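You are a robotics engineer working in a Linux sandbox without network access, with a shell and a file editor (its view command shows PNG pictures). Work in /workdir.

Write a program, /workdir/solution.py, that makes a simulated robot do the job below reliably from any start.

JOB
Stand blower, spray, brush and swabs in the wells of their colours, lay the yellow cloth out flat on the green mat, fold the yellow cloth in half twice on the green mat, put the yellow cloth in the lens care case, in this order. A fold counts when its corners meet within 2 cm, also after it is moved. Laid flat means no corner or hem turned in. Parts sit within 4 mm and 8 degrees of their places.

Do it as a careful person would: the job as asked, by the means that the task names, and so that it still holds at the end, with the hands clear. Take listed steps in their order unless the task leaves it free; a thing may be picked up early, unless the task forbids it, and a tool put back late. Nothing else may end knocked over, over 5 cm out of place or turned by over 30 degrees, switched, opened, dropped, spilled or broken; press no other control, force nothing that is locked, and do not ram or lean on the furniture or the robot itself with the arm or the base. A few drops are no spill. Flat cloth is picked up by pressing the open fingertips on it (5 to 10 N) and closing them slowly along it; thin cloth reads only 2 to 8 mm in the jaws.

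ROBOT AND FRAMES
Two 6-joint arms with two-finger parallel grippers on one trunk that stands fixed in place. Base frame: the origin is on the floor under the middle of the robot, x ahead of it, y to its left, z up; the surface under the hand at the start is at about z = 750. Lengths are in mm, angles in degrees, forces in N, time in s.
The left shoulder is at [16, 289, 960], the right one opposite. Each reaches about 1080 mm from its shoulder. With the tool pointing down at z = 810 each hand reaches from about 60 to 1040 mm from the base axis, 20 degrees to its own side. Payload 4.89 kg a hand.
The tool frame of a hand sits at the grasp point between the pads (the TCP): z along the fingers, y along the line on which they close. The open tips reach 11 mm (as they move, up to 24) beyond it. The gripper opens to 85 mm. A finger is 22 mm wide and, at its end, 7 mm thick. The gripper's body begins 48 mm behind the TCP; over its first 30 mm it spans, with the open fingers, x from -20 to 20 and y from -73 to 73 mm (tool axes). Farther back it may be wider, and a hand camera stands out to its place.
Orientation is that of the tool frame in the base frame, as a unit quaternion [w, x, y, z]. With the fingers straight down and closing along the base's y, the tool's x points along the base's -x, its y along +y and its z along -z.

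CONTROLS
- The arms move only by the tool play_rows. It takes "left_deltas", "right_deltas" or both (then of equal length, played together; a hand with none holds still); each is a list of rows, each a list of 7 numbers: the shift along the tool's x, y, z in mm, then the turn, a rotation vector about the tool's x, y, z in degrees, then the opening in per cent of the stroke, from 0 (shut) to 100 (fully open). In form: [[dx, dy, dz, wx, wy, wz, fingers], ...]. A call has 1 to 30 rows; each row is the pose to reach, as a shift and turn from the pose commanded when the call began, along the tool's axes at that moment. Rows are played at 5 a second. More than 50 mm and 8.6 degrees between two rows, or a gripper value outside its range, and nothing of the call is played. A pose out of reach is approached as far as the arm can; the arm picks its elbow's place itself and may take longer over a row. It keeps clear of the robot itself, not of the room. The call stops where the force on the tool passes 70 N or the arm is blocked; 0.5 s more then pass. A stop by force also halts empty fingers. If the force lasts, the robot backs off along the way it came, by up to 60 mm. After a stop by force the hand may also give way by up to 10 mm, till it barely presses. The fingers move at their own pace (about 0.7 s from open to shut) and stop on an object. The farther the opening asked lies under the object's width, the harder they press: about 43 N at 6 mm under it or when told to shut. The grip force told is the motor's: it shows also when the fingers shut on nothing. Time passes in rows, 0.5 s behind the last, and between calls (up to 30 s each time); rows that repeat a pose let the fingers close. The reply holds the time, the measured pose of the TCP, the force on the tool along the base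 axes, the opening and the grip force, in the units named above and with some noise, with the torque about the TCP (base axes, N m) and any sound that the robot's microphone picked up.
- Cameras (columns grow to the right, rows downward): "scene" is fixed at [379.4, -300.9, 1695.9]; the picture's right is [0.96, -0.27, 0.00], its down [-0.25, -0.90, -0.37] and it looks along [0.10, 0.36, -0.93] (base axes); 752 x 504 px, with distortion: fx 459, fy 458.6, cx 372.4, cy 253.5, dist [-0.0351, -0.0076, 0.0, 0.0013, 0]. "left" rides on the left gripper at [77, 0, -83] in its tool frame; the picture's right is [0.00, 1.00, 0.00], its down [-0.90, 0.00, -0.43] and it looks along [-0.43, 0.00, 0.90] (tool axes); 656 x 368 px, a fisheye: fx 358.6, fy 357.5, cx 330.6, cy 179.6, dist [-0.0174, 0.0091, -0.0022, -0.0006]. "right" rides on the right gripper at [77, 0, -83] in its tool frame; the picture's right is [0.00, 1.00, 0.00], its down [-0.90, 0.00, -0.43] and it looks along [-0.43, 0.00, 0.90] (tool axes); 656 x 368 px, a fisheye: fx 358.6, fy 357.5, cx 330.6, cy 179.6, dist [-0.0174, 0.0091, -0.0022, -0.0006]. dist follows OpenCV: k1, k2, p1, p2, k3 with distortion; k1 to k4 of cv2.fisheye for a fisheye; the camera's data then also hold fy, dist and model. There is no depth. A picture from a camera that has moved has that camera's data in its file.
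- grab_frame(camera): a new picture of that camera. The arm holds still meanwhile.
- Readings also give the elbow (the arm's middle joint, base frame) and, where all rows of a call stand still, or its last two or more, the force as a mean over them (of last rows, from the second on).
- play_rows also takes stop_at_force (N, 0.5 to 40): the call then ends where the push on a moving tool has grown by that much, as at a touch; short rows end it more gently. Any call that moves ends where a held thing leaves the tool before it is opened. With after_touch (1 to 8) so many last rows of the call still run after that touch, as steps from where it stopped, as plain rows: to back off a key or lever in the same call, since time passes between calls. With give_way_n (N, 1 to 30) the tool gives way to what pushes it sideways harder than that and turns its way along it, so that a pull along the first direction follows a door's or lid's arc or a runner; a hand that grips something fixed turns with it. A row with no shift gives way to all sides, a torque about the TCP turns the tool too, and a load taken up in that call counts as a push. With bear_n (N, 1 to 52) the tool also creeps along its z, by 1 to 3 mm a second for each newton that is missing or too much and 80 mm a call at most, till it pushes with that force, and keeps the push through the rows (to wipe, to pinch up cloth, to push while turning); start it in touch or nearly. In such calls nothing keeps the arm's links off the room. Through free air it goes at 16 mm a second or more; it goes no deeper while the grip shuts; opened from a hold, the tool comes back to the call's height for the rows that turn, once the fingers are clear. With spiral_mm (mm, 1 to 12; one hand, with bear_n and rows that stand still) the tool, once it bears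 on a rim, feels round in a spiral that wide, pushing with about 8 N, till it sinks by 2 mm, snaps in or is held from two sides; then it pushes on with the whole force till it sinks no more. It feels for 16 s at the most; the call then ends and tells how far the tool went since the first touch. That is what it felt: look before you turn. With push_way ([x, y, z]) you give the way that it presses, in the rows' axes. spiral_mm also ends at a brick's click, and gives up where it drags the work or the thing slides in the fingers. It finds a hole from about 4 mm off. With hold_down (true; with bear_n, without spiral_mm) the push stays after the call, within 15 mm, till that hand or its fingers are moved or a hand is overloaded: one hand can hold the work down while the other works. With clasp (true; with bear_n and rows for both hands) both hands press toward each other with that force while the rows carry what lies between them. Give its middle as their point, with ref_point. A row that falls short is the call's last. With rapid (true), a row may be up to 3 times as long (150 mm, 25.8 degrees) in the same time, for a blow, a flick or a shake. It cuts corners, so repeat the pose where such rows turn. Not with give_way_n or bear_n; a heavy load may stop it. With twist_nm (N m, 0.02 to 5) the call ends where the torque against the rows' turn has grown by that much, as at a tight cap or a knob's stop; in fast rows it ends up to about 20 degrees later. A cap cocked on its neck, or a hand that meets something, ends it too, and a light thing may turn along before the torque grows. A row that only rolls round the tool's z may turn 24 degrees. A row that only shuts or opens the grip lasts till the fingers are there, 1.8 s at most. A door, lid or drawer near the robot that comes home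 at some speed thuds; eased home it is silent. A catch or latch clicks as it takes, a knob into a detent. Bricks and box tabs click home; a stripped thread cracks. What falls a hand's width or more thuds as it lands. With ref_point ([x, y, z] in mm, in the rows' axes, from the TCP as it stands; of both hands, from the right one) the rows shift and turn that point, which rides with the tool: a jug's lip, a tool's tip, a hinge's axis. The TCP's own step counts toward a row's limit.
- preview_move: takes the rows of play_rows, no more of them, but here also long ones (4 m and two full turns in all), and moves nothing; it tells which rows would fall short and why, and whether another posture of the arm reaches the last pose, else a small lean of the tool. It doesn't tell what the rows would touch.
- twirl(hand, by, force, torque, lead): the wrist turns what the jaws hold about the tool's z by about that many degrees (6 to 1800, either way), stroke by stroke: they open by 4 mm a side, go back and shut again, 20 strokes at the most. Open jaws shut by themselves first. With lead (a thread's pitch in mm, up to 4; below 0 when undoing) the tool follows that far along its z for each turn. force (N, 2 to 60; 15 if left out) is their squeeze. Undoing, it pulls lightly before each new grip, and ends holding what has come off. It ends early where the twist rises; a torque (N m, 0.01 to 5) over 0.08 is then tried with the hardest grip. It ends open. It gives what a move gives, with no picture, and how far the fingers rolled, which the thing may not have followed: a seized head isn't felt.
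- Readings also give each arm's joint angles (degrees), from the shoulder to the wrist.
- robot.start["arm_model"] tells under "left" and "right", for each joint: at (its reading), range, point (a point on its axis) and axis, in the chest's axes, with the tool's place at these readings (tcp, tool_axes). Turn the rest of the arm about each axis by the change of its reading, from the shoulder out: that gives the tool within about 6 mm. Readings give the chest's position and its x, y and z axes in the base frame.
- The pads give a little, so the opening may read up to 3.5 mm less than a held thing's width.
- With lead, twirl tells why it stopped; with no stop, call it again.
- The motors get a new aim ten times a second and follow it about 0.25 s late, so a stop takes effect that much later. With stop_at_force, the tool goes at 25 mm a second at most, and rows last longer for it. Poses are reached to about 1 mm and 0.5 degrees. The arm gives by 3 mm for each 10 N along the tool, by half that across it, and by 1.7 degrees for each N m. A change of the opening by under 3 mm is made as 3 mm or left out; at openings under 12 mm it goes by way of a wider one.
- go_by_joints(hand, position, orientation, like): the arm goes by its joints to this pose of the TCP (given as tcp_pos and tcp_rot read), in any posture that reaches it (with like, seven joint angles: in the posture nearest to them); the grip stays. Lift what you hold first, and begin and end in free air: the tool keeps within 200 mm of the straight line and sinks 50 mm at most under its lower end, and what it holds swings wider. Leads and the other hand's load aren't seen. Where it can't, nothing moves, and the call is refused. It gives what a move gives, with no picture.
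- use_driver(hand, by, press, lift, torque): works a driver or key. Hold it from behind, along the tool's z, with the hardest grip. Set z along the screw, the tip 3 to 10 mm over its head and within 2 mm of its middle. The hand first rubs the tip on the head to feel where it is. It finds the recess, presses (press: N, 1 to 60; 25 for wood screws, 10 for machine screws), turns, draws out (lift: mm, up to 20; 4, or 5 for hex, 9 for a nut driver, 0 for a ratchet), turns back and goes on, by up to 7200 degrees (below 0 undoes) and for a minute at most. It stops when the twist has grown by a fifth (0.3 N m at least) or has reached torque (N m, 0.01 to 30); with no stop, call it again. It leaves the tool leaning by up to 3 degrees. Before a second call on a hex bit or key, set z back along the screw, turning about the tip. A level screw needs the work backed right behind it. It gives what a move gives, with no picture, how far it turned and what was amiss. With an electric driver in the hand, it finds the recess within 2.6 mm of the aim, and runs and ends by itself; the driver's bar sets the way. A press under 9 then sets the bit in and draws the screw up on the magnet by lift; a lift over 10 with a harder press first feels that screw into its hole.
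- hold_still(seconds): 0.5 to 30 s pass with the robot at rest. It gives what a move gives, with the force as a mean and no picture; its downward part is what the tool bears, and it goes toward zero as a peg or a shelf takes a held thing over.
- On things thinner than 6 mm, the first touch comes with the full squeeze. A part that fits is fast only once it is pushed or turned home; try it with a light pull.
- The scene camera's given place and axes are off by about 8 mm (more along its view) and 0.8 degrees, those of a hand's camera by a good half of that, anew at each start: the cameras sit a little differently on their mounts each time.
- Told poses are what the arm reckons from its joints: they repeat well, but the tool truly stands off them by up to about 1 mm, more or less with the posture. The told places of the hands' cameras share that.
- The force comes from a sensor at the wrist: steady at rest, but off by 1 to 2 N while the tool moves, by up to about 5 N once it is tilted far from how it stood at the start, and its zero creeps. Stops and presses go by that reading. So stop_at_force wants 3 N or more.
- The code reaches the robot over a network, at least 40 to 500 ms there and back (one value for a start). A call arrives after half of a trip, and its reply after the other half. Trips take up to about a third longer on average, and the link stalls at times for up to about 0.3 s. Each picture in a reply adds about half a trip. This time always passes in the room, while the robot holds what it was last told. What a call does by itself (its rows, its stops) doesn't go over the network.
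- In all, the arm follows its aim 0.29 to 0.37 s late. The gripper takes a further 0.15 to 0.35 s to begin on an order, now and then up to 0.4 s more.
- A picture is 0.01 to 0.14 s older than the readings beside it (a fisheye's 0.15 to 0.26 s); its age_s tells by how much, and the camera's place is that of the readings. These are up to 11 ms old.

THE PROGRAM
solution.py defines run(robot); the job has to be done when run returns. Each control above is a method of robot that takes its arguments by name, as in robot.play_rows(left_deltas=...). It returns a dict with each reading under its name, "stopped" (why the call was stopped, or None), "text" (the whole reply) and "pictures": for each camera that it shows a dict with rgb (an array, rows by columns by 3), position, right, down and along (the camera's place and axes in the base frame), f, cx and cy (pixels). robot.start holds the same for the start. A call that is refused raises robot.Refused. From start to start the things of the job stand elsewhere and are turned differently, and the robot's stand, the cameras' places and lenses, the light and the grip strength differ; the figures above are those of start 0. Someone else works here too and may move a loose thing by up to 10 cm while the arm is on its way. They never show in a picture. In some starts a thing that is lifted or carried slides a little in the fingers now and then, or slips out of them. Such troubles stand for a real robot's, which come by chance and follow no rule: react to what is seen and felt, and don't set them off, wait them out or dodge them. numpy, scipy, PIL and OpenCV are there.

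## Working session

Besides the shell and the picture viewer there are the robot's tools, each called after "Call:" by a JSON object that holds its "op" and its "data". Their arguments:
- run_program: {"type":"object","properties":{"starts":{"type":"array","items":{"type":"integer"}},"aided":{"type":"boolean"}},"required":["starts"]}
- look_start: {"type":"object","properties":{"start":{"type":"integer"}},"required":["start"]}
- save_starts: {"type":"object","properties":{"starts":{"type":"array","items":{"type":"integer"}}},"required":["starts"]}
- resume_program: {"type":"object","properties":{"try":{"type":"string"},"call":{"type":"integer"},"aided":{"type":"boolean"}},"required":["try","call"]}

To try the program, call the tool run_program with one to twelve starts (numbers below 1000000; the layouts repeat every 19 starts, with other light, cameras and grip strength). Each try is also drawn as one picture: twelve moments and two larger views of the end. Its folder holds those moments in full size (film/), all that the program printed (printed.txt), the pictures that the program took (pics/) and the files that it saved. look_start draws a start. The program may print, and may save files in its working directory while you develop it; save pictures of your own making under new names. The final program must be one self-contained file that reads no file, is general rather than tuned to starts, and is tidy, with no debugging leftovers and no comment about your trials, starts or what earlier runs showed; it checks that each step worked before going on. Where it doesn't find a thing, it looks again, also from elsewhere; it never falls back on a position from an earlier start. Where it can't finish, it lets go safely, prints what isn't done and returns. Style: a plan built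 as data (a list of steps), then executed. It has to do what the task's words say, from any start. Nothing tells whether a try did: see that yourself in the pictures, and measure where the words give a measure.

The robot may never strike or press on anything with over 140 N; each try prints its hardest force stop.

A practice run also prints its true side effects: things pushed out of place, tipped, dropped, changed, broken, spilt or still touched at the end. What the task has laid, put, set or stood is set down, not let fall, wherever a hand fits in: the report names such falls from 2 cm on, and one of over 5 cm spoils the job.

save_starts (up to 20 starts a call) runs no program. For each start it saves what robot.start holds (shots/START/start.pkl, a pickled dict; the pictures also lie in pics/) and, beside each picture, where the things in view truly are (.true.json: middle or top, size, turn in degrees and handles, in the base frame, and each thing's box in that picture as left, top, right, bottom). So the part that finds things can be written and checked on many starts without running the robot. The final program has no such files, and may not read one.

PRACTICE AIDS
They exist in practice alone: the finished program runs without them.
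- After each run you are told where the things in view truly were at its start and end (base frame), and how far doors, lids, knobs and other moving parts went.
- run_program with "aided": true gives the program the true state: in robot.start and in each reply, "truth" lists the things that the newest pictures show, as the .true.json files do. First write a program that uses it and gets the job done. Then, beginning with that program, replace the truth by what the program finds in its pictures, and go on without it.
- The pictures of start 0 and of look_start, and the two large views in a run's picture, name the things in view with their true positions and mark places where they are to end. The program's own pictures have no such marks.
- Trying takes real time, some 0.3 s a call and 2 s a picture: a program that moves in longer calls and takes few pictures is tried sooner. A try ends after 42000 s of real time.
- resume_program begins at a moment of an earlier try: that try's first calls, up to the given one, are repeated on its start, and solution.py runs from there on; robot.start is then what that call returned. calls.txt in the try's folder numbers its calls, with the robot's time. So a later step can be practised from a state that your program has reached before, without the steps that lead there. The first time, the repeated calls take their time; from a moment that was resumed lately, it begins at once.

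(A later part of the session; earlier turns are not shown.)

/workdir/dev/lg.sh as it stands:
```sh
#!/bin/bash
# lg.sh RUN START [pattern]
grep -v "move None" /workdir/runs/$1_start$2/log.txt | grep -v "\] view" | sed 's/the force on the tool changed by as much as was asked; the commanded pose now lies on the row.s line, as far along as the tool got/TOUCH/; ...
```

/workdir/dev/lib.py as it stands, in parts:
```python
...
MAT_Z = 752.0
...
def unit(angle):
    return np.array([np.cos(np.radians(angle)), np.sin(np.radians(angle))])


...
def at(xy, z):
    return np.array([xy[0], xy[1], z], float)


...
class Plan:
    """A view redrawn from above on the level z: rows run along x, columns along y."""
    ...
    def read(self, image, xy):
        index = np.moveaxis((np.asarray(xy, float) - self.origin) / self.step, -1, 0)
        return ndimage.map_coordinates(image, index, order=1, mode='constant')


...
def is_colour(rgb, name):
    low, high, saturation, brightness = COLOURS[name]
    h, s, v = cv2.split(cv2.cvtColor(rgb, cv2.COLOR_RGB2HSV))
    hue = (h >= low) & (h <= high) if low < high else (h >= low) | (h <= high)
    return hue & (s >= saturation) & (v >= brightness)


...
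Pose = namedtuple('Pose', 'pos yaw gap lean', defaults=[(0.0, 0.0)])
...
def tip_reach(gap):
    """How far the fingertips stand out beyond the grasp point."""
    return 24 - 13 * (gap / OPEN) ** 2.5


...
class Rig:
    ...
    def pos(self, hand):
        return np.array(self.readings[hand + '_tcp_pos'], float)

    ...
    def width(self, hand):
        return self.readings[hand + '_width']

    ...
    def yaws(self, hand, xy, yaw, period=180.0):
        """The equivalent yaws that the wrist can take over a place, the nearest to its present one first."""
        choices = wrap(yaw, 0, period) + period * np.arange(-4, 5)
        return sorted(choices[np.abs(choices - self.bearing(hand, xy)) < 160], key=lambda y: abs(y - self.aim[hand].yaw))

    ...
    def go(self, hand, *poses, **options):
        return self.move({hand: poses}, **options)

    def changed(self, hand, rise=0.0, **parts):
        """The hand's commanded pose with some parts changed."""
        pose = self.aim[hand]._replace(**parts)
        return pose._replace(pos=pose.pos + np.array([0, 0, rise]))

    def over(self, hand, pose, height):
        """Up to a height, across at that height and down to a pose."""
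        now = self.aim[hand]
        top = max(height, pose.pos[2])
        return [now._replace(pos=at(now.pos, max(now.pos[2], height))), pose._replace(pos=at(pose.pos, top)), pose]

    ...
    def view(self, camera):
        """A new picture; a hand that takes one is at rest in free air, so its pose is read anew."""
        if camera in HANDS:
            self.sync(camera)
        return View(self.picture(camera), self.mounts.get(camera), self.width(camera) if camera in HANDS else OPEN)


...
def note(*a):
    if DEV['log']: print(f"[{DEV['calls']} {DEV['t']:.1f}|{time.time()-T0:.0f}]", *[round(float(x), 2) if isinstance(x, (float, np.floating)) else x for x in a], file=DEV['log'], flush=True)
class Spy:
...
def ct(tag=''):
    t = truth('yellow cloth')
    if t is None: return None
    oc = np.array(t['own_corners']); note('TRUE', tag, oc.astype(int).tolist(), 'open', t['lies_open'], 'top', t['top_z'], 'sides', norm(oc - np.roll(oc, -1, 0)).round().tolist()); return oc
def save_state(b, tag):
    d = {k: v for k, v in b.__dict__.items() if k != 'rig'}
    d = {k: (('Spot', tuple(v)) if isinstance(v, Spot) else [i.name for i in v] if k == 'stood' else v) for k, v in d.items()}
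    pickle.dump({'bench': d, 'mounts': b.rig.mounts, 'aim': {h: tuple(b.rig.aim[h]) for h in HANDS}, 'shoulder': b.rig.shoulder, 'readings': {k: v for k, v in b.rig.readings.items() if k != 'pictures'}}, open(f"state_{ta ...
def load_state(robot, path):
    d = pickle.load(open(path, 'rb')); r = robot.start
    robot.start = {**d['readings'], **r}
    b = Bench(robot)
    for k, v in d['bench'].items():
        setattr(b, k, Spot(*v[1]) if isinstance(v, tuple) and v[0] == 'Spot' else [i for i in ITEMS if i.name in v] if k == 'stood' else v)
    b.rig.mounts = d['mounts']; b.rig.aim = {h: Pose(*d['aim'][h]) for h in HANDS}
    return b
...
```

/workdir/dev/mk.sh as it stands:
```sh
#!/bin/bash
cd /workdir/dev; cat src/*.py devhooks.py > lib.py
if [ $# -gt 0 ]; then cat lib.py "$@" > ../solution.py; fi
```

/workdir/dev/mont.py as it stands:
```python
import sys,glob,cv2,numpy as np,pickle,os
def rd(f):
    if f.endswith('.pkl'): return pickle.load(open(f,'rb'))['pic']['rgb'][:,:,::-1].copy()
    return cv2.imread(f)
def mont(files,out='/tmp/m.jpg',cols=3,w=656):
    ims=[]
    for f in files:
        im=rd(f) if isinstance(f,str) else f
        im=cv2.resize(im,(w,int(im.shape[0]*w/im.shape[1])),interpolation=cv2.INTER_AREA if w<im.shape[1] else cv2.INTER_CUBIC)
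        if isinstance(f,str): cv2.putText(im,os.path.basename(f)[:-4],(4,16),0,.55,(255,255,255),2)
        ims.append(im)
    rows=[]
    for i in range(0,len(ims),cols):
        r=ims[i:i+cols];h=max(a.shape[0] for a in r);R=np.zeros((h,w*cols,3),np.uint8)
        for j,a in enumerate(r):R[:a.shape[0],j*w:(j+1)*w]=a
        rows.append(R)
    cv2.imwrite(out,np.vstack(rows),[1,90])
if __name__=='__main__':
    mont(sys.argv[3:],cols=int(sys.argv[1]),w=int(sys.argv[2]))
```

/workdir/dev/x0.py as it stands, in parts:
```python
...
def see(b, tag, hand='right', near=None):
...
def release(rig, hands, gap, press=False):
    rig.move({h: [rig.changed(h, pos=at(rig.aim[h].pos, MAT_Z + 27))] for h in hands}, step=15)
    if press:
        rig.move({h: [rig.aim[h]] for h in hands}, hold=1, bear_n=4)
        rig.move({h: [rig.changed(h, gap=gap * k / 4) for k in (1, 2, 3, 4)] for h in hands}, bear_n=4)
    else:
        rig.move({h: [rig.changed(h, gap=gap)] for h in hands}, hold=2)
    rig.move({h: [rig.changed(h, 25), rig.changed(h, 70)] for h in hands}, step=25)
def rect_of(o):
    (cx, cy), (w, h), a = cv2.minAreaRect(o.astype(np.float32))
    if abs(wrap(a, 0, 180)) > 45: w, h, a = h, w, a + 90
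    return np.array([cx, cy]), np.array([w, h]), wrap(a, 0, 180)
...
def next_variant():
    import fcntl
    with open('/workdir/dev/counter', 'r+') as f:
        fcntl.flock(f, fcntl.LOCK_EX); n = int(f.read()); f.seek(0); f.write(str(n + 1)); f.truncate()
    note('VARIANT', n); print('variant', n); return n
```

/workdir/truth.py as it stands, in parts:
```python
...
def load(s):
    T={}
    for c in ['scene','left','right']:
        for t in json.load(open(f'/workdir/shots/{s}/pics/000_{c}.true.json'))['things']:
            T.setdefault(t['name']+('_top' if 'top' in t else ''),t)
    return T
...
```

```bash
cd /workdir; ls runs/007_start64/pics | tail -12; python3 dev/mont.py 2 1300 runs/010_start64/pics/193_right.png runs/010_start64/pics/194_left.png runs/010_start64/pics/207_right.png runs/010_start64/pics/208_left.png
```

```text
165_right.json
165_right.png
173_left.json
173_left.png
174_right.json
174_right.png
182_right.json
182_right.png
190_right.json
190_right.png
196_right.json
196_right.png
```

View /tmp/m.jpg

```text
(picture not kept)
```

```bash
cd /workdir; cat > dev/e9.py <<'EOF'
def scoop(rig, h, hem, inward, gap, inside, tilt, anchored, force=7, yaw=None):
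    u = unit(inward)
    xy = hem + u * (inside - gap / 2 - 23 * np.sin(np.radians(tilt)))
    yaw = rig.yaws(h, xy, inward + 90)[0] if yaw is None else yaw
    g = Pose(at(xy, MAT_Z + tip_reach(gap) + 8), yaw, gap, u * tilt)
    rig.go(h, *rig.over(h, g._replace(pos=g.pos + [0, 0, 30]), 840))
    rig.go(h, g, step=20, hold=1)
    rig.go(h, rig.aim[h], hold=2, bear_n=force)
    note('moment', rig.readings[h + '_moment'], rig.aim[h])
    p = rig.aim[h]; rows = []
    if anchored:
        for k in (1, 2, 3, 4):
            rows += [p._replace(pos=p.pos + at(u, 0) * gap / 2 * k / 4, gap=gap * (1 - k / 4)), p._replace(pos=p.pos + at(u, 0) * gap / 2 * k / 4, gap=gap * (1 - k / 4))]
    else:
        rows = [p._replace(gap=gap * k / 4) for k in (3, 2, 1, 0)]
    rig.go(h, *rows, bear_n=force)
    rig.go(h, rig.changed(h, 14), hold=1)
    note('SCOOP', rig.width(h))
def run(robot):
    b = load_state(Spy(robot), '/workdir/runs/007_start64/state_fold1.pkl'); rig = b.rig
    try:
        m, size, a = np.array([552.13, -20.87]), np.array([124., 246.]), 4.0
        u = unit(a + 90); w = unit(a); h = 'right'
        for hem, inward, tilt, anch, yaw in ((m - u * 123 - w * 20, a + 90, 4, False, a), (m + u * 123 - w * 20, a - 90, 8, False, a), (m - w * 62, a, 4, True, a + 90)):
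            try:
                scoop(rig, h, hem, inward, 34., 25, tilt, anch, yaw=yaw)
                p = rig.aim[h]
                rig.go(h, p._replace(pos=p.pos + at(unit(inward) * 10, 30)), step=15, hold=2); rig.view(h); ct('lift')
                rig.go(h, p._replace(pos=at(p.pos[:2] - unit(inward) * 8, 779)), step=15)
            except Slipped: note('slipped')
            rig.go(h, rig.changed(h, gap=40.), hold=2)
            rig.go(h, rig.changed(h, 60), hold=1); rig.view(h); ct('after')
    except Exception: note(traceback.format_exc()); print('exception')
EOF
dev/mk.sh x0.py e9.py
```

```text
(no output)
```

Call:
{"op": "resume_program", "data": {"try": "007_start64", "call": 152, "aided": true}}

```text
start 64: the program ran to its end; ended at 376 s after 33 calls; force stops 0; side effects: none; picture: runs/012_start64/film.png
truly, at the start (base frame, mm): lens care case middle [563.0, 177.0, 766.0], turned -19.0 degrees; orange air blower middle [471.0, -236.0, 799.0], turned 100.0 degrees; blue spray bottle middle [474.0, -469.0, 791.0], turned -47.0 degrees; green lens brush middle [466.0, -300.0, 794.0], turned 124.0 degrees; purple swab tube middle [518.0, -341.0, 787.0], turned -135.0 degrees; yellow cloth middle [618.0, -301.0, 767.0], its own corners [[630.0, -200.0, 751.0], [580.0, -280.0, 751.0], [547.0, -411.0, 751.0], [713.0, -287.0, 755.0]], 35% lying open; green mat top [544.0, 10.0, 752.0], turned -90.0 degrees; lens care case top [551.0, 142.0, 757.0], turned -19.0 degrees; lens cap middle [783.0, -433.0, 822.0], turned -78.0 degrees; focus ring middle [792.0, -431.0, 822.0], turned to 20.0 degrees (shut 0.0, open 120.0); tilt foot middle [826.0, -356.0, 857.0], turned -77.0 degrees; red video plug middle [568.0, -703.0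, 756.0], turned 0.0 degrees; red video plug middle [526.0, -703.0, 756.0], turned 0.0 degrees; white power plug middle [483.0, -703.0, 755.0], turned 0.0 degrees; projector middle [917.0, -320.0, 810.0], turned -78.0 degrees; white power plug middle [441.0, -703.0, 755.0], turned 0.0 degrees
truly, at the end (base frame, mm): lens care case middle [562.0, 325.0, 765.0], turned -19.0 degrees; orange air blower middle [530.0, 439.0, 804.0], turned 145.0 degrees; blue spray bottle middle [577.0, 423.0, 797.0], turned -1.0 degrees; green lens brush middle [620.0, 409.0, 799.0], turned 176.0 degrees; purple swab tube middle [662.0, 394.0, 792.0], turned -140.0 degrees; yellow cloth middle [551.0, -33.0, 756.0], its own corners [[484.0, 70.0, 753.0], [506.0, -132.0, 756.0], [511.0, -157.0, 760.0], [485.0, 81.0, 753.0]], 50% lying open; green mat top [544.0, 10.0, 752.0], turned -90.0 degrees; lens care case top [550.0, 290.0, 756.0], turned -19.0 degrees; console power button middle [824.0, 57.0, 788.0], slid to -0.0 (shut 0.0, open 2.0); folded orange t-shirt middle [258.0, 740.0, 771.0], turned 1.0 degrees; folded orange t-shirt middle [255.0, 731.0, 750.0], turned -1.0 degrees; dust filter middle [915.0, -175.0, 817.0], turned -78.0 degrees
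truly, parts that move: focus ring turns from 0 (shut) to 120 (open) degrees: 20 at the start, 20 to 20 on the way, 20 at the end; console power button slides from 0 (shut) to 2 (open) mm: -0 at the start, -0 to -0 on the way, -0 at the end
```

```bash
cd /workdir; dev/lg.sh 012 64 "TRUE|SCOOP|moment|slip|Trace" 200; grep bear_n runs/012_start64/log.txt | sed 's/array//g; s/  */ /g' | cut -c1-200; python3 dev/mont.py 2 800 $(ls runs/012_start64/pics/*right.png | tail -6)
```

```text
[3 327.1|28] moment [0.13, 0.01, -0.01] Pose(pos=([ 539.59, -138.96, 774.3 ]), yaw=3.8985082504283355, gap=34.0, lean=([-0.25, 3.89]))
[5 336.1|158] SCOOP 2.4
[7 337.8|179] TRUE lift [[483, 87, 753], [516, -138, 798], [505, -132, 792], [487, 93, 755]] open 0.47 top 808.0 sides [232.0, 14.0, 229.0, 7.0]
[11 343.7|235] TRUE after [[482, 79, 753], [514, -161, 761], [511, -158, 760], [486, 84, 754]] open 0.5 top 769.0 sides [242.0, 4.0, 243.0, 6.0]
[14 349.3|259] moment [0.23, 0.08, 0.03] Pose(pos=([524.52, 95.82, 775.62]), yaw=4.021121572843015, gap=34.0, lean=([ 0.62, -7.78]))
[16 352.8|306] SCOOP 0.0
[18 354.5|313] TRUE lift [[479, 86, 753], [511, -156, 761], [511, -158, 760], [486, 84, 754]] open 0.51 top 767.0 sides [244.0, 2.0, 243.0, 7.0]
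[22 359.1|345] TRUE after [[483, 85, 753], [511, -156, 761], [511, -158, 760], [486, 84, 753]] open 0.5 top 770.0 sides [243.0, 2.0, 243.0, 3.0]
[25 365.4|366] moment [-0.07, 0.09, -0.01] Pose(pos=([497.16, -24.88, 774.81]), yaw=93.89396425069594, gap=34.0, lean=([4.36, 0.47]))
[27 369.4|405] SCOOP 2.0
[29 371.1|418] TRUE lift [[490, 62, 755], [506, -132, 755], [511, -157, 760], [485, 81, 753]] open 0.49 top 807.0 sides [195.0, 26.0, 240.0, 20.0]
[33 375.7|470] TRUE after [[484, 70, 753], [506, -132, 756], [511, -157, 760], [485, 81, 753]] open 0.5 top 778.0 sides [203.0, 26.0, 240.0, 11.0]
[3 327.1|28] move None {'bear_n': 7} ('right', ([ 539.6, -139.1, 776.4]), ([ 0.1, -1.5, 2.2]), 33.7)
[4 334.4|137] move None {'bear_n': 7} ('right', ([ 540.3, -138.2, 778.6]), ([0. , 0.7, 6.5]), 8.8)
[14 349.3|259] move None {'bear_n': 7} ('right', ([524.5, 96.1, 777.7]), ([-2.5, 1.1, 8.8]), 33.7)
[15 351.8|294] move None {'bear_n': 7} ('right', ([525.3, 94.5, 777.7]), ([-1.6, -1.3, 7. ]), 0.0)
[25 365.4|366] move None {'bear_n': 7} ('right', ([497. , -24.9, 776.9]), ([ 0.2, -0.2, 2.9]), 34.1)
[26 368.4|395] move None {'bear_n': 7} ('right', ([514.2, -23.5, 778.2]), ([-0.8, -0.2, 4.4]), 2.0)
```

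View /tmp/m.jpg

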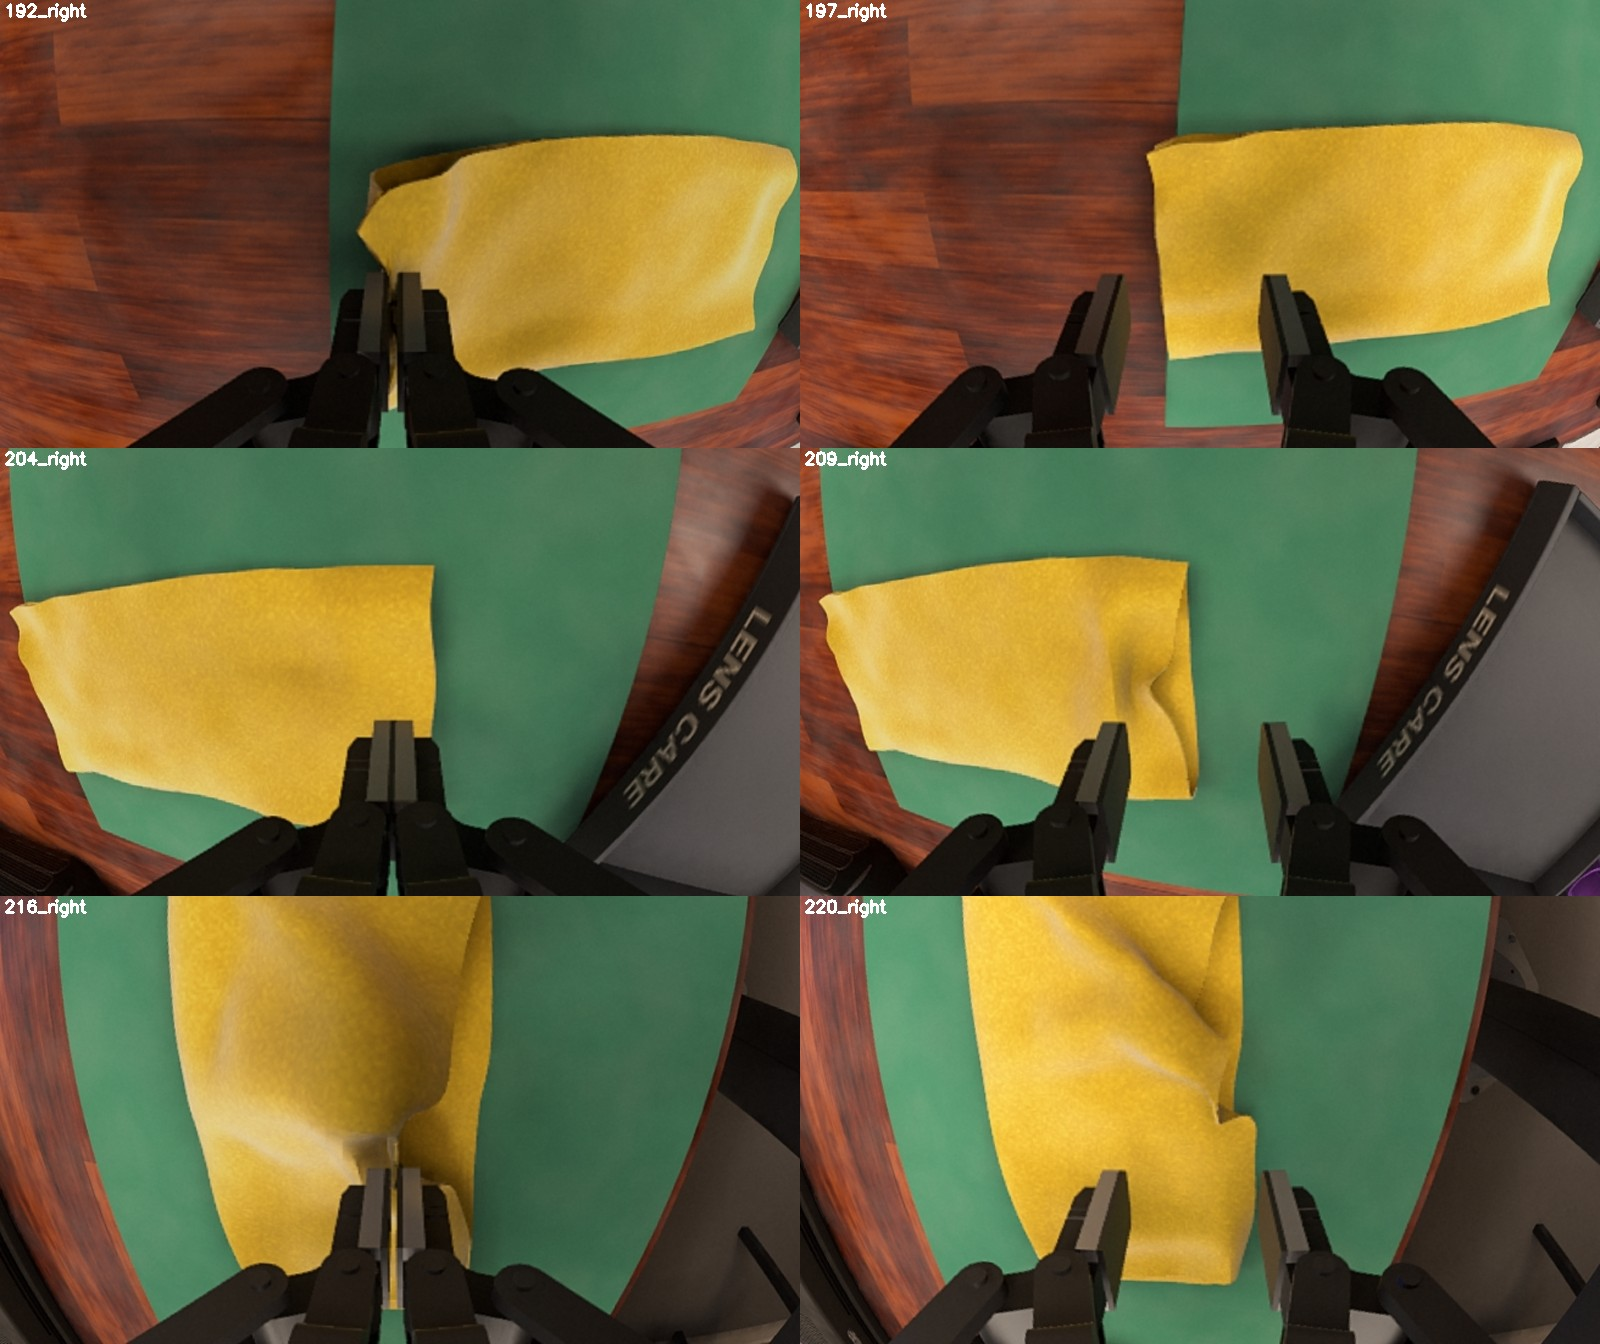

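```bash
cd /workdir
python3 - <<'EOF'
s=open('/workdir/dev/e9.py').read()
open('/workdir/dev/x1.py','w').write(s[:s.index('def run(')])
EOF
cat > dev/e10.py <<'EOF'
def run(robot):
    b = load_state(Spy(robot), '/workdir/runs/007_start64/state_fold1.pkl'); rig = b.rig
    V = next_variant()
    try:
        m, size, a = np.array([552.13, -20.87]), np.array([124., 246.]), 4.0
        u = unit(a + 90); w = unit(a); h = 'right'
        def shot(tag): rig.view(h); ct(tag)
        if V in (0, 1):
            off = [-15, -5][V]
            scoop(rig, h, m - u * 123 + w * off, a + 90, [34., 30.][V], [25, 20][V], 4, False, yaw=a)
            def P(s, z, lean=0): return rig.aim[h]._replace(pos=at(m + u * s + w * off, z), lean=u * lean)
        if V == 0:
            rig.go(h, *[P(-105 * np.cos(t), 790 + 70 * np.sin(t)) for t in np.radians([20, 40, 60, 80, 90])], step=15, hold=2); shot('top')
            rig.go(h, *[P(-112 * np.cos(t), 788 + 72 * np.sin(t), -30 * (t - np.pi / 2) / (np.pi / 2)) for t in np.radians([110, 130, 150, 165, 180])], step=12, hold=2); shot('down')
            rig.go(h, rig.changed(h, gap=34.), hold=2); shot('open')
            rig.go(h, P(130, 815, -30), P(130, 860, 0))
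        if V == 1:
            rig.go(h, P(-100, 830), P(-60, 930), P(-20, 1000), P(-20, 1035), P(-110, 1035), step=25, hold=4); shot('hang')
            rig.go(h, P(-100, 1005), P(60, 885), step=15, hold=2); shot('half')
            oc = ct(); e = (np.sort((oc[np.argsort(oc[:, 2])[:2], :2] - m) @ u)).mean(); note('end', e)
            f = e + 120
            rig.go(h, *[P(f - 108 * np.sin(t), 785 + 98 * np.cos(t)) for t in np.radians([15, 35, 55, 75, 90])], step=12, hold=2); shot('down')
            release(rig, [h], 36)
        o, cs, oc = see(b, 'fold2'); save_state(b, 'fold2')
        note('rect', *rect_of(o))
    except Exception: note(traceback.format_exc()); print('exception')
EOF
echo -n 0 > dev/counter; dev/mk.sh x0.py x1.py e10.py
```

```text
(no output)
```

Call:
{"op": "resume_program", "data": {"try": "007_start64", "call": 152, "aided": true}}

```text
start 64: the program ran to its end; ended at 350 s after 14 calls; force stops 0; side effects: none; picture: runs/013_start64/film.png
truly, at the start (base frame, mm): lens care case middle [563.0, 177.0, 766.0], turned -19.0 degrees; orange air blower middle [471.0, -236.0, 799.0], turned 100.0 degrees; blue spray bottle middle [474.0, -469.0, 791.0], turned -47.0 degrees; green lens brush middle [466.0, -300.0, 794.0], turned 124.0 degrees; purple swab tube middle [518.0, -341.0, 787.0], turned -135.0 degrees; yellow cloth middle [618.0, -301.0, 767.0], its own corners [[630.0, -200.0, 751.0], [580.0, -280.0, 751.0], [547.0, -411.0, 751.0], [713.0, -287.0, 755.0]], 35% lying open; green mat top [544.0, 10.0, 752.0], turned -90.0 degrees; lens care case top [551.0, 142.0, 757.0], turned -19.0 degrees; lens cap middle [783.0, -433.0, 822.0], turned -78.0 degrees; focus ring middle [792.0, -431.0, 822.0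], turned to 20.0 degrees (shut 0.0, open 120.0); tilt foot middle [826.0, -356.0, 857.0], turned -77.0 degrees; red video plug middle [568.0, -703.0, 756.0], turned 0.0 degrees; red video plug middle [526.0, -703.0, 756.0], turned 0.0 degrees; white power plug middle [483.0, -703.0, 755.0], turned 0.0 degrees; projector middle [917.0, -320.0, 810.0], turned -78.0 degrees; white power plug middle [441.0, -703.0, 755.0], turned 0.0 degrees
truly, at the end (base frame, mm): lens care case middle [562.0, 325.0, 765.0], turned -19.0 degrees; orange air blower middle [530.0, 439.0, 804.0], turned 145.0 degrees; blue spray bottle middle [577.0, 423.0, 797.0], turned -1.0 degrees; green lens brush middle [620.0, 409.0, 799.0], turned 176.0 degrees; purple swab tube middle [662.0, 394.0, 792.0], turned -140.0 degrees; yellow cloth middle [548.0, 40.0, 758.0], its own corners [[481.0, 88.0, 753.0], [494.0, 102.0, 757.0], [495.0, 81.0, 759.0], [487.0, 91.0, 753.0]], 27% lying open; green mat top [544.0, 10.0, 752.0], turned -90.0 degrees; lens care case top [550.0, 290.0, 756.0], turned -19.0 degrees; folded orange t-shirt middle [258.0, 740.0, 771.0], turned 1.0 degrees; folded orange t-shirt middle [255.0, 731.0, 750.0], turned -1.0 degrees; console power button middle [824.0, 57.0, 788.0], slid to -0.0 (shut 0.0, open 2.0)
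truly, parts that move: focus ring turns from 0 (shut) to 120 (open) degrees: 20 at the start, 20 to 20 on the way, 20 at the end; console power button slides from 0 (shut) to 2 (open) mm: -0 at the start, -0 to -0 on the way, -0 at the end
variant 0
```

Call:
{"op": "resume_program", "data": {"try": "007_start64", "call": 152, "aided": true}}

```text
start 64: the program ran to its end; ended at 351 s after 16 calls; force stops 0; side effects: none; picture: runs/014_start64/film.png
truly, at the start (base frame, mm): lens care case middle [563.0, 177.0, 766.0], turned -19.0 degrees; orange air blower middle [471.0, -236.0, 799.0], turned 100.0 degrees; blue spray bottle middle [474.0, -469.0, 791.0], turned -47.0 degrees; green lens brush middle [466.0, -300.0, 794.0], turned 124.0 degrees; purple swab tube middle [518.0, -341.0, 787.0], turned -135.0 degrees; yellow cloth middle [618.0, -301.0, 767.0], its own corners [[630.0, -200.0, 751.0], [580.0, -280.0, 751.0], [547.0, -411.0, 751.0], [713.0, -287.0, 755.0]], 35% lying open; green mat top [544.0, 10.0, 752.0], turned -90.0 degrees; lens care case top [551.0, 142.0, 757.0], turned -19.0 degrees; lens cap middle [783.0, -433.0, 822.0], turned -78.0 degrees; focus ring middle [792.0, -431.0, 822.0], turned to 20.0 degrees (shut 0.0, open 120.0); tilt foot middle [826.0, -356.0, 857.0], turned -77.0 degrees; red video plug middle [568.0, -703.0, 756.0], turned 0.0 degrees; red video plug middle [526.0, -703.0, 756.0], turned 0.0 degrees; white power plug middle [483.0, -703.0, 755.0], turned 0.0 degrees; projector middle [917.0, -320.0, 810.0], turned -78.0 degrees; white power plug middle [441.0, -703.0, 755.0], turned 0.0 degrees
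truly, at the end (base frame, mm): lens care case middle [562.0, 325.0, 765.0], turned -19.0 degrees; orange air blower middle [530.0, 439.0, 804.0], turned 145.0 degrees; blue spray bottle middle [577.0, 423.0, 797.0], turned -1.0 degrees; green lens brush middle [620.0, 409.0, 799.0], turned 176.0 degrees; purple swab tube middle [662.0, 394.0, 792.0], turned -140.0 degrees; yellow cloth middle [527.0, -66.0, 764.0], its own corners [[538.0, -140.0, 753.0], [520.0, -71.0, 774.0], [603.0, -123.0, 757.0], [486.0, 13.0, 753.0]], 31% lying open; green mat top [544.0, 10.0, 752.0], turned -90.0 degrees; lens care case top [550.0, 290.0, 756.0], turned -19.0 degrees; folded orange t-shirt middle [258.0, 740.0, 771.0], turned 1.0 degrees; folded orange t-shirt middle [255.0, 731.0, 750.0], turned -1.0 degrees; console power button middle [824.0, 57.0, 788.0], slid to -0.0 (shut 0.0, open 2.0)
truly, parts that move: focus ring turns from 0 (shut) to 120 (open) degrees: 20 at the start, 20 to 20 on the way, 20 at the end; console power button slides from 0 (shut) to 2 (open) mm: -0 at the start, -0 to -0 on the way, -0 at the end
variant 1
```

```bash
cd /workdir; for r in 013 014; do dev/lg.sh $r 64 "VAR|TRUE|SCOOP|slip|Trace|Error|rect" 200; done; python3 dev/mont.py 2 800 $(ls runs/013_start64/pics/*right.png | tail -4) $(ls runs/014_start64/pics/*right.png | tail -4)
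```

```text
[0 0.0|1] VARIANT 0
[5 336.1|127] SCOOP 2.4
[7 339.6|165] TRUE top [[483, 86, 753], [501, -33, 841], [501, -29, 824], [487, 91, 754]] open 0.33 top 851.0 sides [149.0, 17.0, 140.0, 6.0]
[9 343.6|208] TRUE down [[481, 88, 755], [496, 75, 779], [497, 66, 762], [486, 91, 753]] open 0.26 top 787.0 sides [31.0, 19.0, 29.0, 6.0]
[11 345.6|226] TRUE open [[481, 88, 753], [495, 99, 770], [496, 80, 762], [487, 91, 753]] open 0.27 top 778.0 sides [25.0, 21.0, 17.0, 7.0]
[14 349.8|243] TRUE fold2 [[481, 88, 753], [494, 102, 757], [495, 81, 759], [487, 91, 753]] open 0.27 top 778.0 sides [20.0, 21.0, 14.0, 7.0]
[14 349.8|243] rect [548.64 40.98] [137. 128.] 0.0
[0 0.0|2] VARIANT 1
[5 330.7|52] SCOOP 1.1
[7 335.6|89] TRUE hang [[559, -166, 781], [541, -160, 1018], [570, -191, 820], [495, 22, 753]] open 0.2 top 1020.0 sides [238.0, 202.0, 236.0, 201.0]
[9 339.9|137] TRUE half [[536, -149, 753], [527, 13, 877], [595, -113, 754], [486, 16, 753]] open 0.32 top 877.0 sides [204.0, 189.0, 169.0, 172.0]
[9 339.9|137] TRUE [[536, -149, 753], [527, 13, 877], [595, -113, 754], [486, 16, 753]] open 0.32 top 877.0 sides [204.0, 189.0, 169.0, 172.0]
[11 343.9|177] TRUE down [[538, -135, 753], [520, -68, 782], [597, -110, 753], [484, 15, 753]] open 0.28 top 792.0 sides [75.0, 92.0, 169.0, 159.0]
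[16 351.0|243] TRUE fold2 [[538, -140, 753], [520, -71, 774], [603, -123, 757], [486, 13, 753]] open 0.31 top 792.0 sides [74.0, 99.0, 179.0, 162.0]
[16 351.0|243] rect [531.7 -73.86] [146.92 163.75] -4.16
```

View /tmp/m.jpg

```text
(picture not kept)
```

```bash
cd /workdir
cat > dev/e11.py <<'EOF'
def run(robot):
    b = load_state(Spy(robot), '/workdir/runs/007_start64/state_fold1.pkl'); rig = b.rig
    V = next_variant()
    try:
        m, size, a = np.array([552.13, -20.87]), np.array([124., 246.]), 4.0
        w = unit(a); h = 'right'
        trials = [[(1, 30, 20, 4, 0, 7), (-1, 36, 28, 3, 14, 10)], [(1, 36, 28, 3, 14, 10), (-1, 40, 32, 4, 0, 15)]][V]
        for sg, gap, inside, tilt, slide, force in trials:
            u = unit(a + 90) * sg
            rig.go(h, *rig.over(h, Pose(at(m - u * 110 - w * 15, 860), a, gap), 860), hold=1); v = rig.view(h); ct('before')
            p = Plan(v, m - u * 110 - w * 15, 60, MAT_Z + 2); s = np.arange(-50, 50, .5)
            y = p.read(is_colour(p.rgb, 'yellow') * 1., m - u * 110 - w * 45 + s[:, None] * u)
            hem = m - u * 110 - w * 15 + u * s[np.argmax(y > .5)]; note('hem', hem)
            xy = hem + u * (inside - gap / 2 - 23 * np.sin(np.radians(tilt)))
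            g = Pose(at(xy, MAT_Z + tip_reach(gap) + 6), a, float(gap), u * tilt)
            rig.go(h, g._replace(pos=g.pos + [0, 0, 25]), g, step=20, hold=1)
            rig.go(h, rig.aim[h], hold=7, bear_n=force); note('moment', rig.readings[h + '_moment'], rig.force(h))
            def shot(): 
                aim = rig.aim[h]; rig.view(h); rig.aim[h] = aim
            shot()
            try:
                if slide:
                    rig.go(h, rig.changed(h, pos=rig.aim[h].pos + at(u * slide, 0)), step=3, bear_n=force)
                    shot()
                for k in (3, 2, 1, 0):
                    rig.go(h, rig.changed(h, gap=gap * k / 4), bear_n=force); note('moment', rig.readings[h + '_moment'], rig.force(h))
                    if k in (3, 2) or (k == 1 and not slide): shot()
                p = rig.aim[h]
                rig.go(h, rig.changed(h, 14), p._replace(pos=p.pos + at(u * 20, 35)), step=15, hold=2); rig.view(h); ct('lift'); note('SCOOP', rig.width(h))
                rig.go(h, p._replace(pos=at(p.pos[:2], 779)), step=15)
            except Slipped: note('slipped')
            rig.go(h, rig.changed(h, gap=40.), hold=2)
            rig.go(h, rig.changed(h, 60), hold=1)
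    except Exception: note(traceback.format_exc()); print('exception')
EOF
echo -n 0 > dev/counter; dev/mk.sh x0.py x1.py e11.py
```

```text
(no output)
```

Call:
{"op": "resume_program", "data": {"try": "007_start64", "call": 152, "aided": true}}

```text
start 64: the program ran to its end; ended at 368 s after 33 calls; force stops 0; side effects: none; picture: runs/015_start64/film.png
truly, at the start (base frame, mm): lens care case middle [563.0, 177.0, 766.0], turned -19.0 degrees; orange air blower middle [471.0, -236.0, 799.0], turned 100.0 degrees; blue spray bottle middle [474.0, -469.0, 791.0], turned -47.0 degrees; green lens brush middle [466.0, -300.0, 794.0], turned 124.0 degrees; purple swab tube middle [518.0, -341.0, 787.0], turned -135.0 degrees; yellow cloth middle [618.0, -301.0, 767.0], its own corners [[630.0, -200.0, 751.0], [580.0, -280.0, 751.0], [547.0, -411.0, 751.0], [713.0, -287.0, 755.0]], 35% lying open; green mat top [544.0, 10.0, 752.0], turned -90.0 degrees; lens care case top [551.0, 142.0, 757.0], turned -19.0 degrees; lens cap middle [783.0, -433.0, 822.0], turned -78.0 degrees; focus ring middle [792.0, -431.0, 822.0], turned to 20.0 degrees (shut 0.0, open 120.0); tilt foot middle [826.0, -356.0, 857.0], turned -77.0 degrees; red video plug middle [568.0, -703.0, 756.0], turned 0.0 degrees; red video plug middle [526.0, -703.0, 756.0], turned 0.0 degrees; white power plug middle [483.0, -703.0, 755.0], turned 0.0 degrees; projector middle [917.0, -320.0, 810.0], turned -78.0 degrees; white power plug middle [441.0, -703.0, 755.0], turned 0.0 degrees
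truly, at the end (base frame, mm): lens care case middle [562.0, 325.0, 765.0], turned -19.0 degrees; orange air blower middle [530.0, 439.0, 804.0], turned 145.0 degrees; blue spray bottle middle [577.0, 423.0, 797.0], turned -1.0 degrees; green lens brush middle [620.0, 409.0, 799.0], turned 176.0 degrees; purple swab tube middle [662.0, 394.0, 792.0], turned -140.0 degrees; yellow cloth middle [550.0, -21.0, 755.0], its own corners [[490.0, 95.0, 753.0], [506.0, -143.0, 760.0], [505.0, -145.0, 759.0], [494.0, 93.0, 754.0]], 49% lying open; green mat top [544.0, 10.0, 752.0], turned -90.0 degrees; lens care case top [550.0, 290.0, 756.0], turned -19.0 degrees; console power button middle [824.0, 57.0, 788.0], slid to -0.0 (shut 0.0, open 2.0); folded orange t-shirt middle [258.0, 740.0, 771.0], turned 1.0 degrees; folded orange t-shirt middle [255.0, 731.0, 750.0], turned -1.0 degrees; games console middle [958.0, 165.0, 777.0], turned -90.0 degrees; dust filter middle [915.0, -175.0, 817.0], turned -78.0 degrees
truly, parts that move: focus ring turns from 0 (shut) to 120 (open) degrees: 20 at the start, 20 to 20 on the way, 20 at the end; console power button slides from 0 (shut) to 2 (open) mm: -0 at the start, -0 to -0 on the way, -0 at the end
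variant 0
```

Call:
{"op": "resume_program", "data": {"try": "007_start64", "call": 152, "aided": true}}

```text
start 64: the program ran to its end; ended at 376 s after 35 calls; force stops 0; side effects: none; picture: runs/016_start64/film.png
truly, at the start (base frame, mm): lens care case middle [563.0, 177.0, 766.0], turned -19.0 degrees; orange air blower middle [471.0, -236.0, 799.0], turned 100.0 degrees; blue spray bottle middle [474.0, -469.0, 791.0], turned -47.0 degrees; green lens brush middle [466.0, -300.0, 794.0], turned 124.0 degrees; purple swab tube middle [518.0, -341.0, 787.0], turned -135.0 degrees; yellow cloth middle [618.0, -301.0, 767.0], its own corners [[630.0, -200.0, 751.0], [580.0, -280.0, 751.0], [547.0, -411.0, 751.0], [713.0, -287.0, 755.0]], 35% lying open; green mat top [544.0, 10.0, 752.0], turned -90.0 degrees; lens care case top [551.0, 142.0, 757.0], turned -19.0 degrees; lens cap middle [783.0, -433.0, 822.0], turned -78.0 degrees; focus ring middle [792.0, -431.0, 822.0], turned to 20.0 degrees (shut 0.0, open 120.0); tilt foot middle [826.0, -356.0, 857.0], turned -77.0 degrees; red video plug middle [568.0, -703.0, 756.0], turned 0.0 degrees; red video plug middle [526.0, -703.0, 756.0], turned 0.0 degrees; white power plug middle [483.0, -703.0, 755.0], turned 0.0 degrees; projector middle [917.0, -320.0, 810.0], turned -78.0 degrees; white power plug middle [441.0, -703.0, 755.0], turned 0.0 degrees
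truly, at the end (base frame, mm): lens care case middle [562.0, 325.0, 765.0], turned -19.0 degrees; orange air blower middle [530.0, 439.0, 804.0], turned 145.0 degrees; blue spray bottle middle [577.0, 423.0, 797.0], turned -1.0 degrees; green lens brush middle [620.0, 409.0, 799.0], turned 176.0 degrees; purple swab tube middle [662.0, 394.0, 792.0], turned -140.0 degrees; yellow cloth middle [547.0, -18.0, 755.0], its own corners [[489.0, 100.0, 755.0], [506.0, -134.0, 758.0], [510.0, -143.0, 760.0], [488.0, 97.0, 753.0]], 48% lying open; green mat top [544.0, 10.0, 752.0], turned -90.0 degrees; lens care case top [550.0, 290.0, 756.0], turned -19.0 degrees; console power button middle [824.0, 57.0, 788.0], slid to -0.0 (shut 0.0, open 2.0); folded orange t-shirt middle [258.0, 740.0, 771.0], turned 1.0 degrees; folded orange t-shirt middle [255.0, 731.0, 750.0], turned -1.0 degrees; games console middle [958.0, 165.0, 777.0], turned -90.0 degrees; remote control middle [770.0, 450.0, 759.0], turned -6.0 degrees
truly, parts that move: focus ring turns from 0 (shut) to 120 (open) degrees: 20 at the start, 20 to 20 on the way, 20 at the end; console power button slides from 0 (shut) to 2 (open) mm: -0 at the start, -0 to -0 on the way, -0 at the end
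variant 1
```

```bash
cd /workdir; ls runs | tail -3; for r in $(ls runs | tail -2 | cut -c1-3); do dev/lg.sh $r 64 "VAR|TRUE|SCOOP|slip|Trace|Error|hem|moment" 130; done
cat > dev/crop.py <<'EOF'
# crop.py COLS files: finger region of hand pictures (pkl)
import sys,pickle,cv2,numpy as np
ims=[]
for f in sys.argv[2:]:
    im=pickle.load(open(f,'rb'))['pic']['rgb'][130:368,210:450].copy(); im=cv2.resize(im,None,fx=1.25,fy=1.25); cv2.putText(im,f.split('/')[-2][:3]+' '+f.split('/')[-1][:4],(3,14),0,.5,(255,255,255),1); ims.append(im)
c=int(sys.argv[1]); ims+=[ims[0]*0]*(-len(ims)%c)
cv2.imwrite('/tmp/m.jpg',np.vstack([np.hstack(ims[i:i+c]) for i in range(0,len(ims),c)])[...,::-1])
EOF
python3 dev/crop.py 6 $(for r in $(ls runs | tail -2); do ls runs/$r/v*.pkl; done)
```

```text
014_start64
015_start64
016_start64
[0 0.0|1] VARIANT 0
[2 324.7|11] TRUE before [[485, 96, 753], [509, -139, 759], [506, -147, 759], [487, 97, 753]] open 0.49 top 767.0 sides [236.0, 9.
[2 324.7|11] hem [ 545.96 -147.61]
[4 329.0|48] moment [0.22, 0.06, 0.05] [-2.4 -1.3 7.7]
[6 330.4|69] moment [0.21, 0.03, 0.02] [-1.3 2.4 6.4]
[8 331.7|86] moment [0.29, -0.01, -0.01] [-0.1 2.8 7.7]
[10 333.1|107] moment [0.24, 0.01, 0.0] [0.1 3. 6.8]
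[12 338.9|203] moment [0.09, 0.04, -0.01] [0.2 0.5 7.1]
[14 340.6|222] TRUE lift [[485, 96, 753], [508, -125, 793], [506, -147, 759], [487, 97, 753]] open 0.5 top 793.0 sides [226.0, 41.
[14 340.6|222] SCOOP 0.9
[19 347.6|254] TRUE before [[485, 96, 753], [507, -144, 760], [506, -146, 759], [487, 97, 753]] open 0.5 top 767.0 sides [241.0, 2
[19 347.6|254] hem [528.62 100.29]
[21 351.9|279] moment [0.14, 0.08, 0.02] [-2.2 -1.8 10.7]
[25 355.6|313] moment [-0.07, 0.04, -0.02] [-1.3 1.1 10.6]
[27 356.8|327] moment [-0.23, -0.02, 0.01] [-0.8 -4.6 11.7]
[29 358.2|343] moment [-0.11, -0.05, 0.0] [-0.3 -5.8 11.1]
[30 363.9|414] moment [-0.1, -0.08, -0.03] [-0.2 -5.3 9.1]
[31 365.0|430] slipped
[0 0.0|2] VARIANT 1
[2 324.7|9] TRUE before [[485, 96, 753], [509, -139, 759], [506, -147, 759], [487, 97, 753]] open 0.49 top 767.0 sides [236.0, 9.0
[2 324.7|9] hem [ 545.96 -147.61]
[4 329.0|34] moment [0.27, 0.09, 0.05] [-1.2 0.1 10.2]
[8 337.1|129] moment [0.32, 0.3, -0.19] [ -1.7 -32.3 8.5]
[10 342.9|222] moment [0.14, 0.06, 0.01] [-2. -3.7 9.9]
[12 344.3|246] moment [-0.06, -0.04, 0.01] [ 1.2 -7.1 11.5]
[13 345.6|265] moment [0.08, -0.11, -0.05] [ 1.2 -4.9 13.2]
[15 347.3|289] TRUE lift [[480, 86, 753], [519, -114, 792], [504, -109, 787], [487, 97, 757]] open 0.44 top 805.0 sides [207.0, 17
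[15 347.3|289] SCOOP 2.9
[20 355.0|342] TRUE before [[480, 86, 753], [508, -134, 758], [510, -143, 760], [487, 97, 757]] open 0.49 top 778.0 sides [222.0, 
[20 355.0|342] hem [528.62 100.29]
[22 359.2|373] moment [0.43, 0.16, 0.03] [-4.7 1.4 15.1]
[24 360.6|392] moment [0.38, 0.03, 0.04] [-3.2 4.2 14.1]
[26 362.2|416] moment [-0.08, 0.06, -0.03] [-1.4 -1.6 15.1]
[28 363.5|435] moment [0.05, -0.06, 0.0] [-1.7 3.7 16.5]
[30 369.3|505] moment [0.05, -0.11, 0.0] [-0.5 6.6 13.4]
[32 371.0|528] TRUE lift [[487, 90, 781], [506, -134, 758], [510, -143, 760], [488, 97, 754]] open 0.48 top 798.0 sides [226.0, 10
[32 371.0|528] SCOOP 2.0
```

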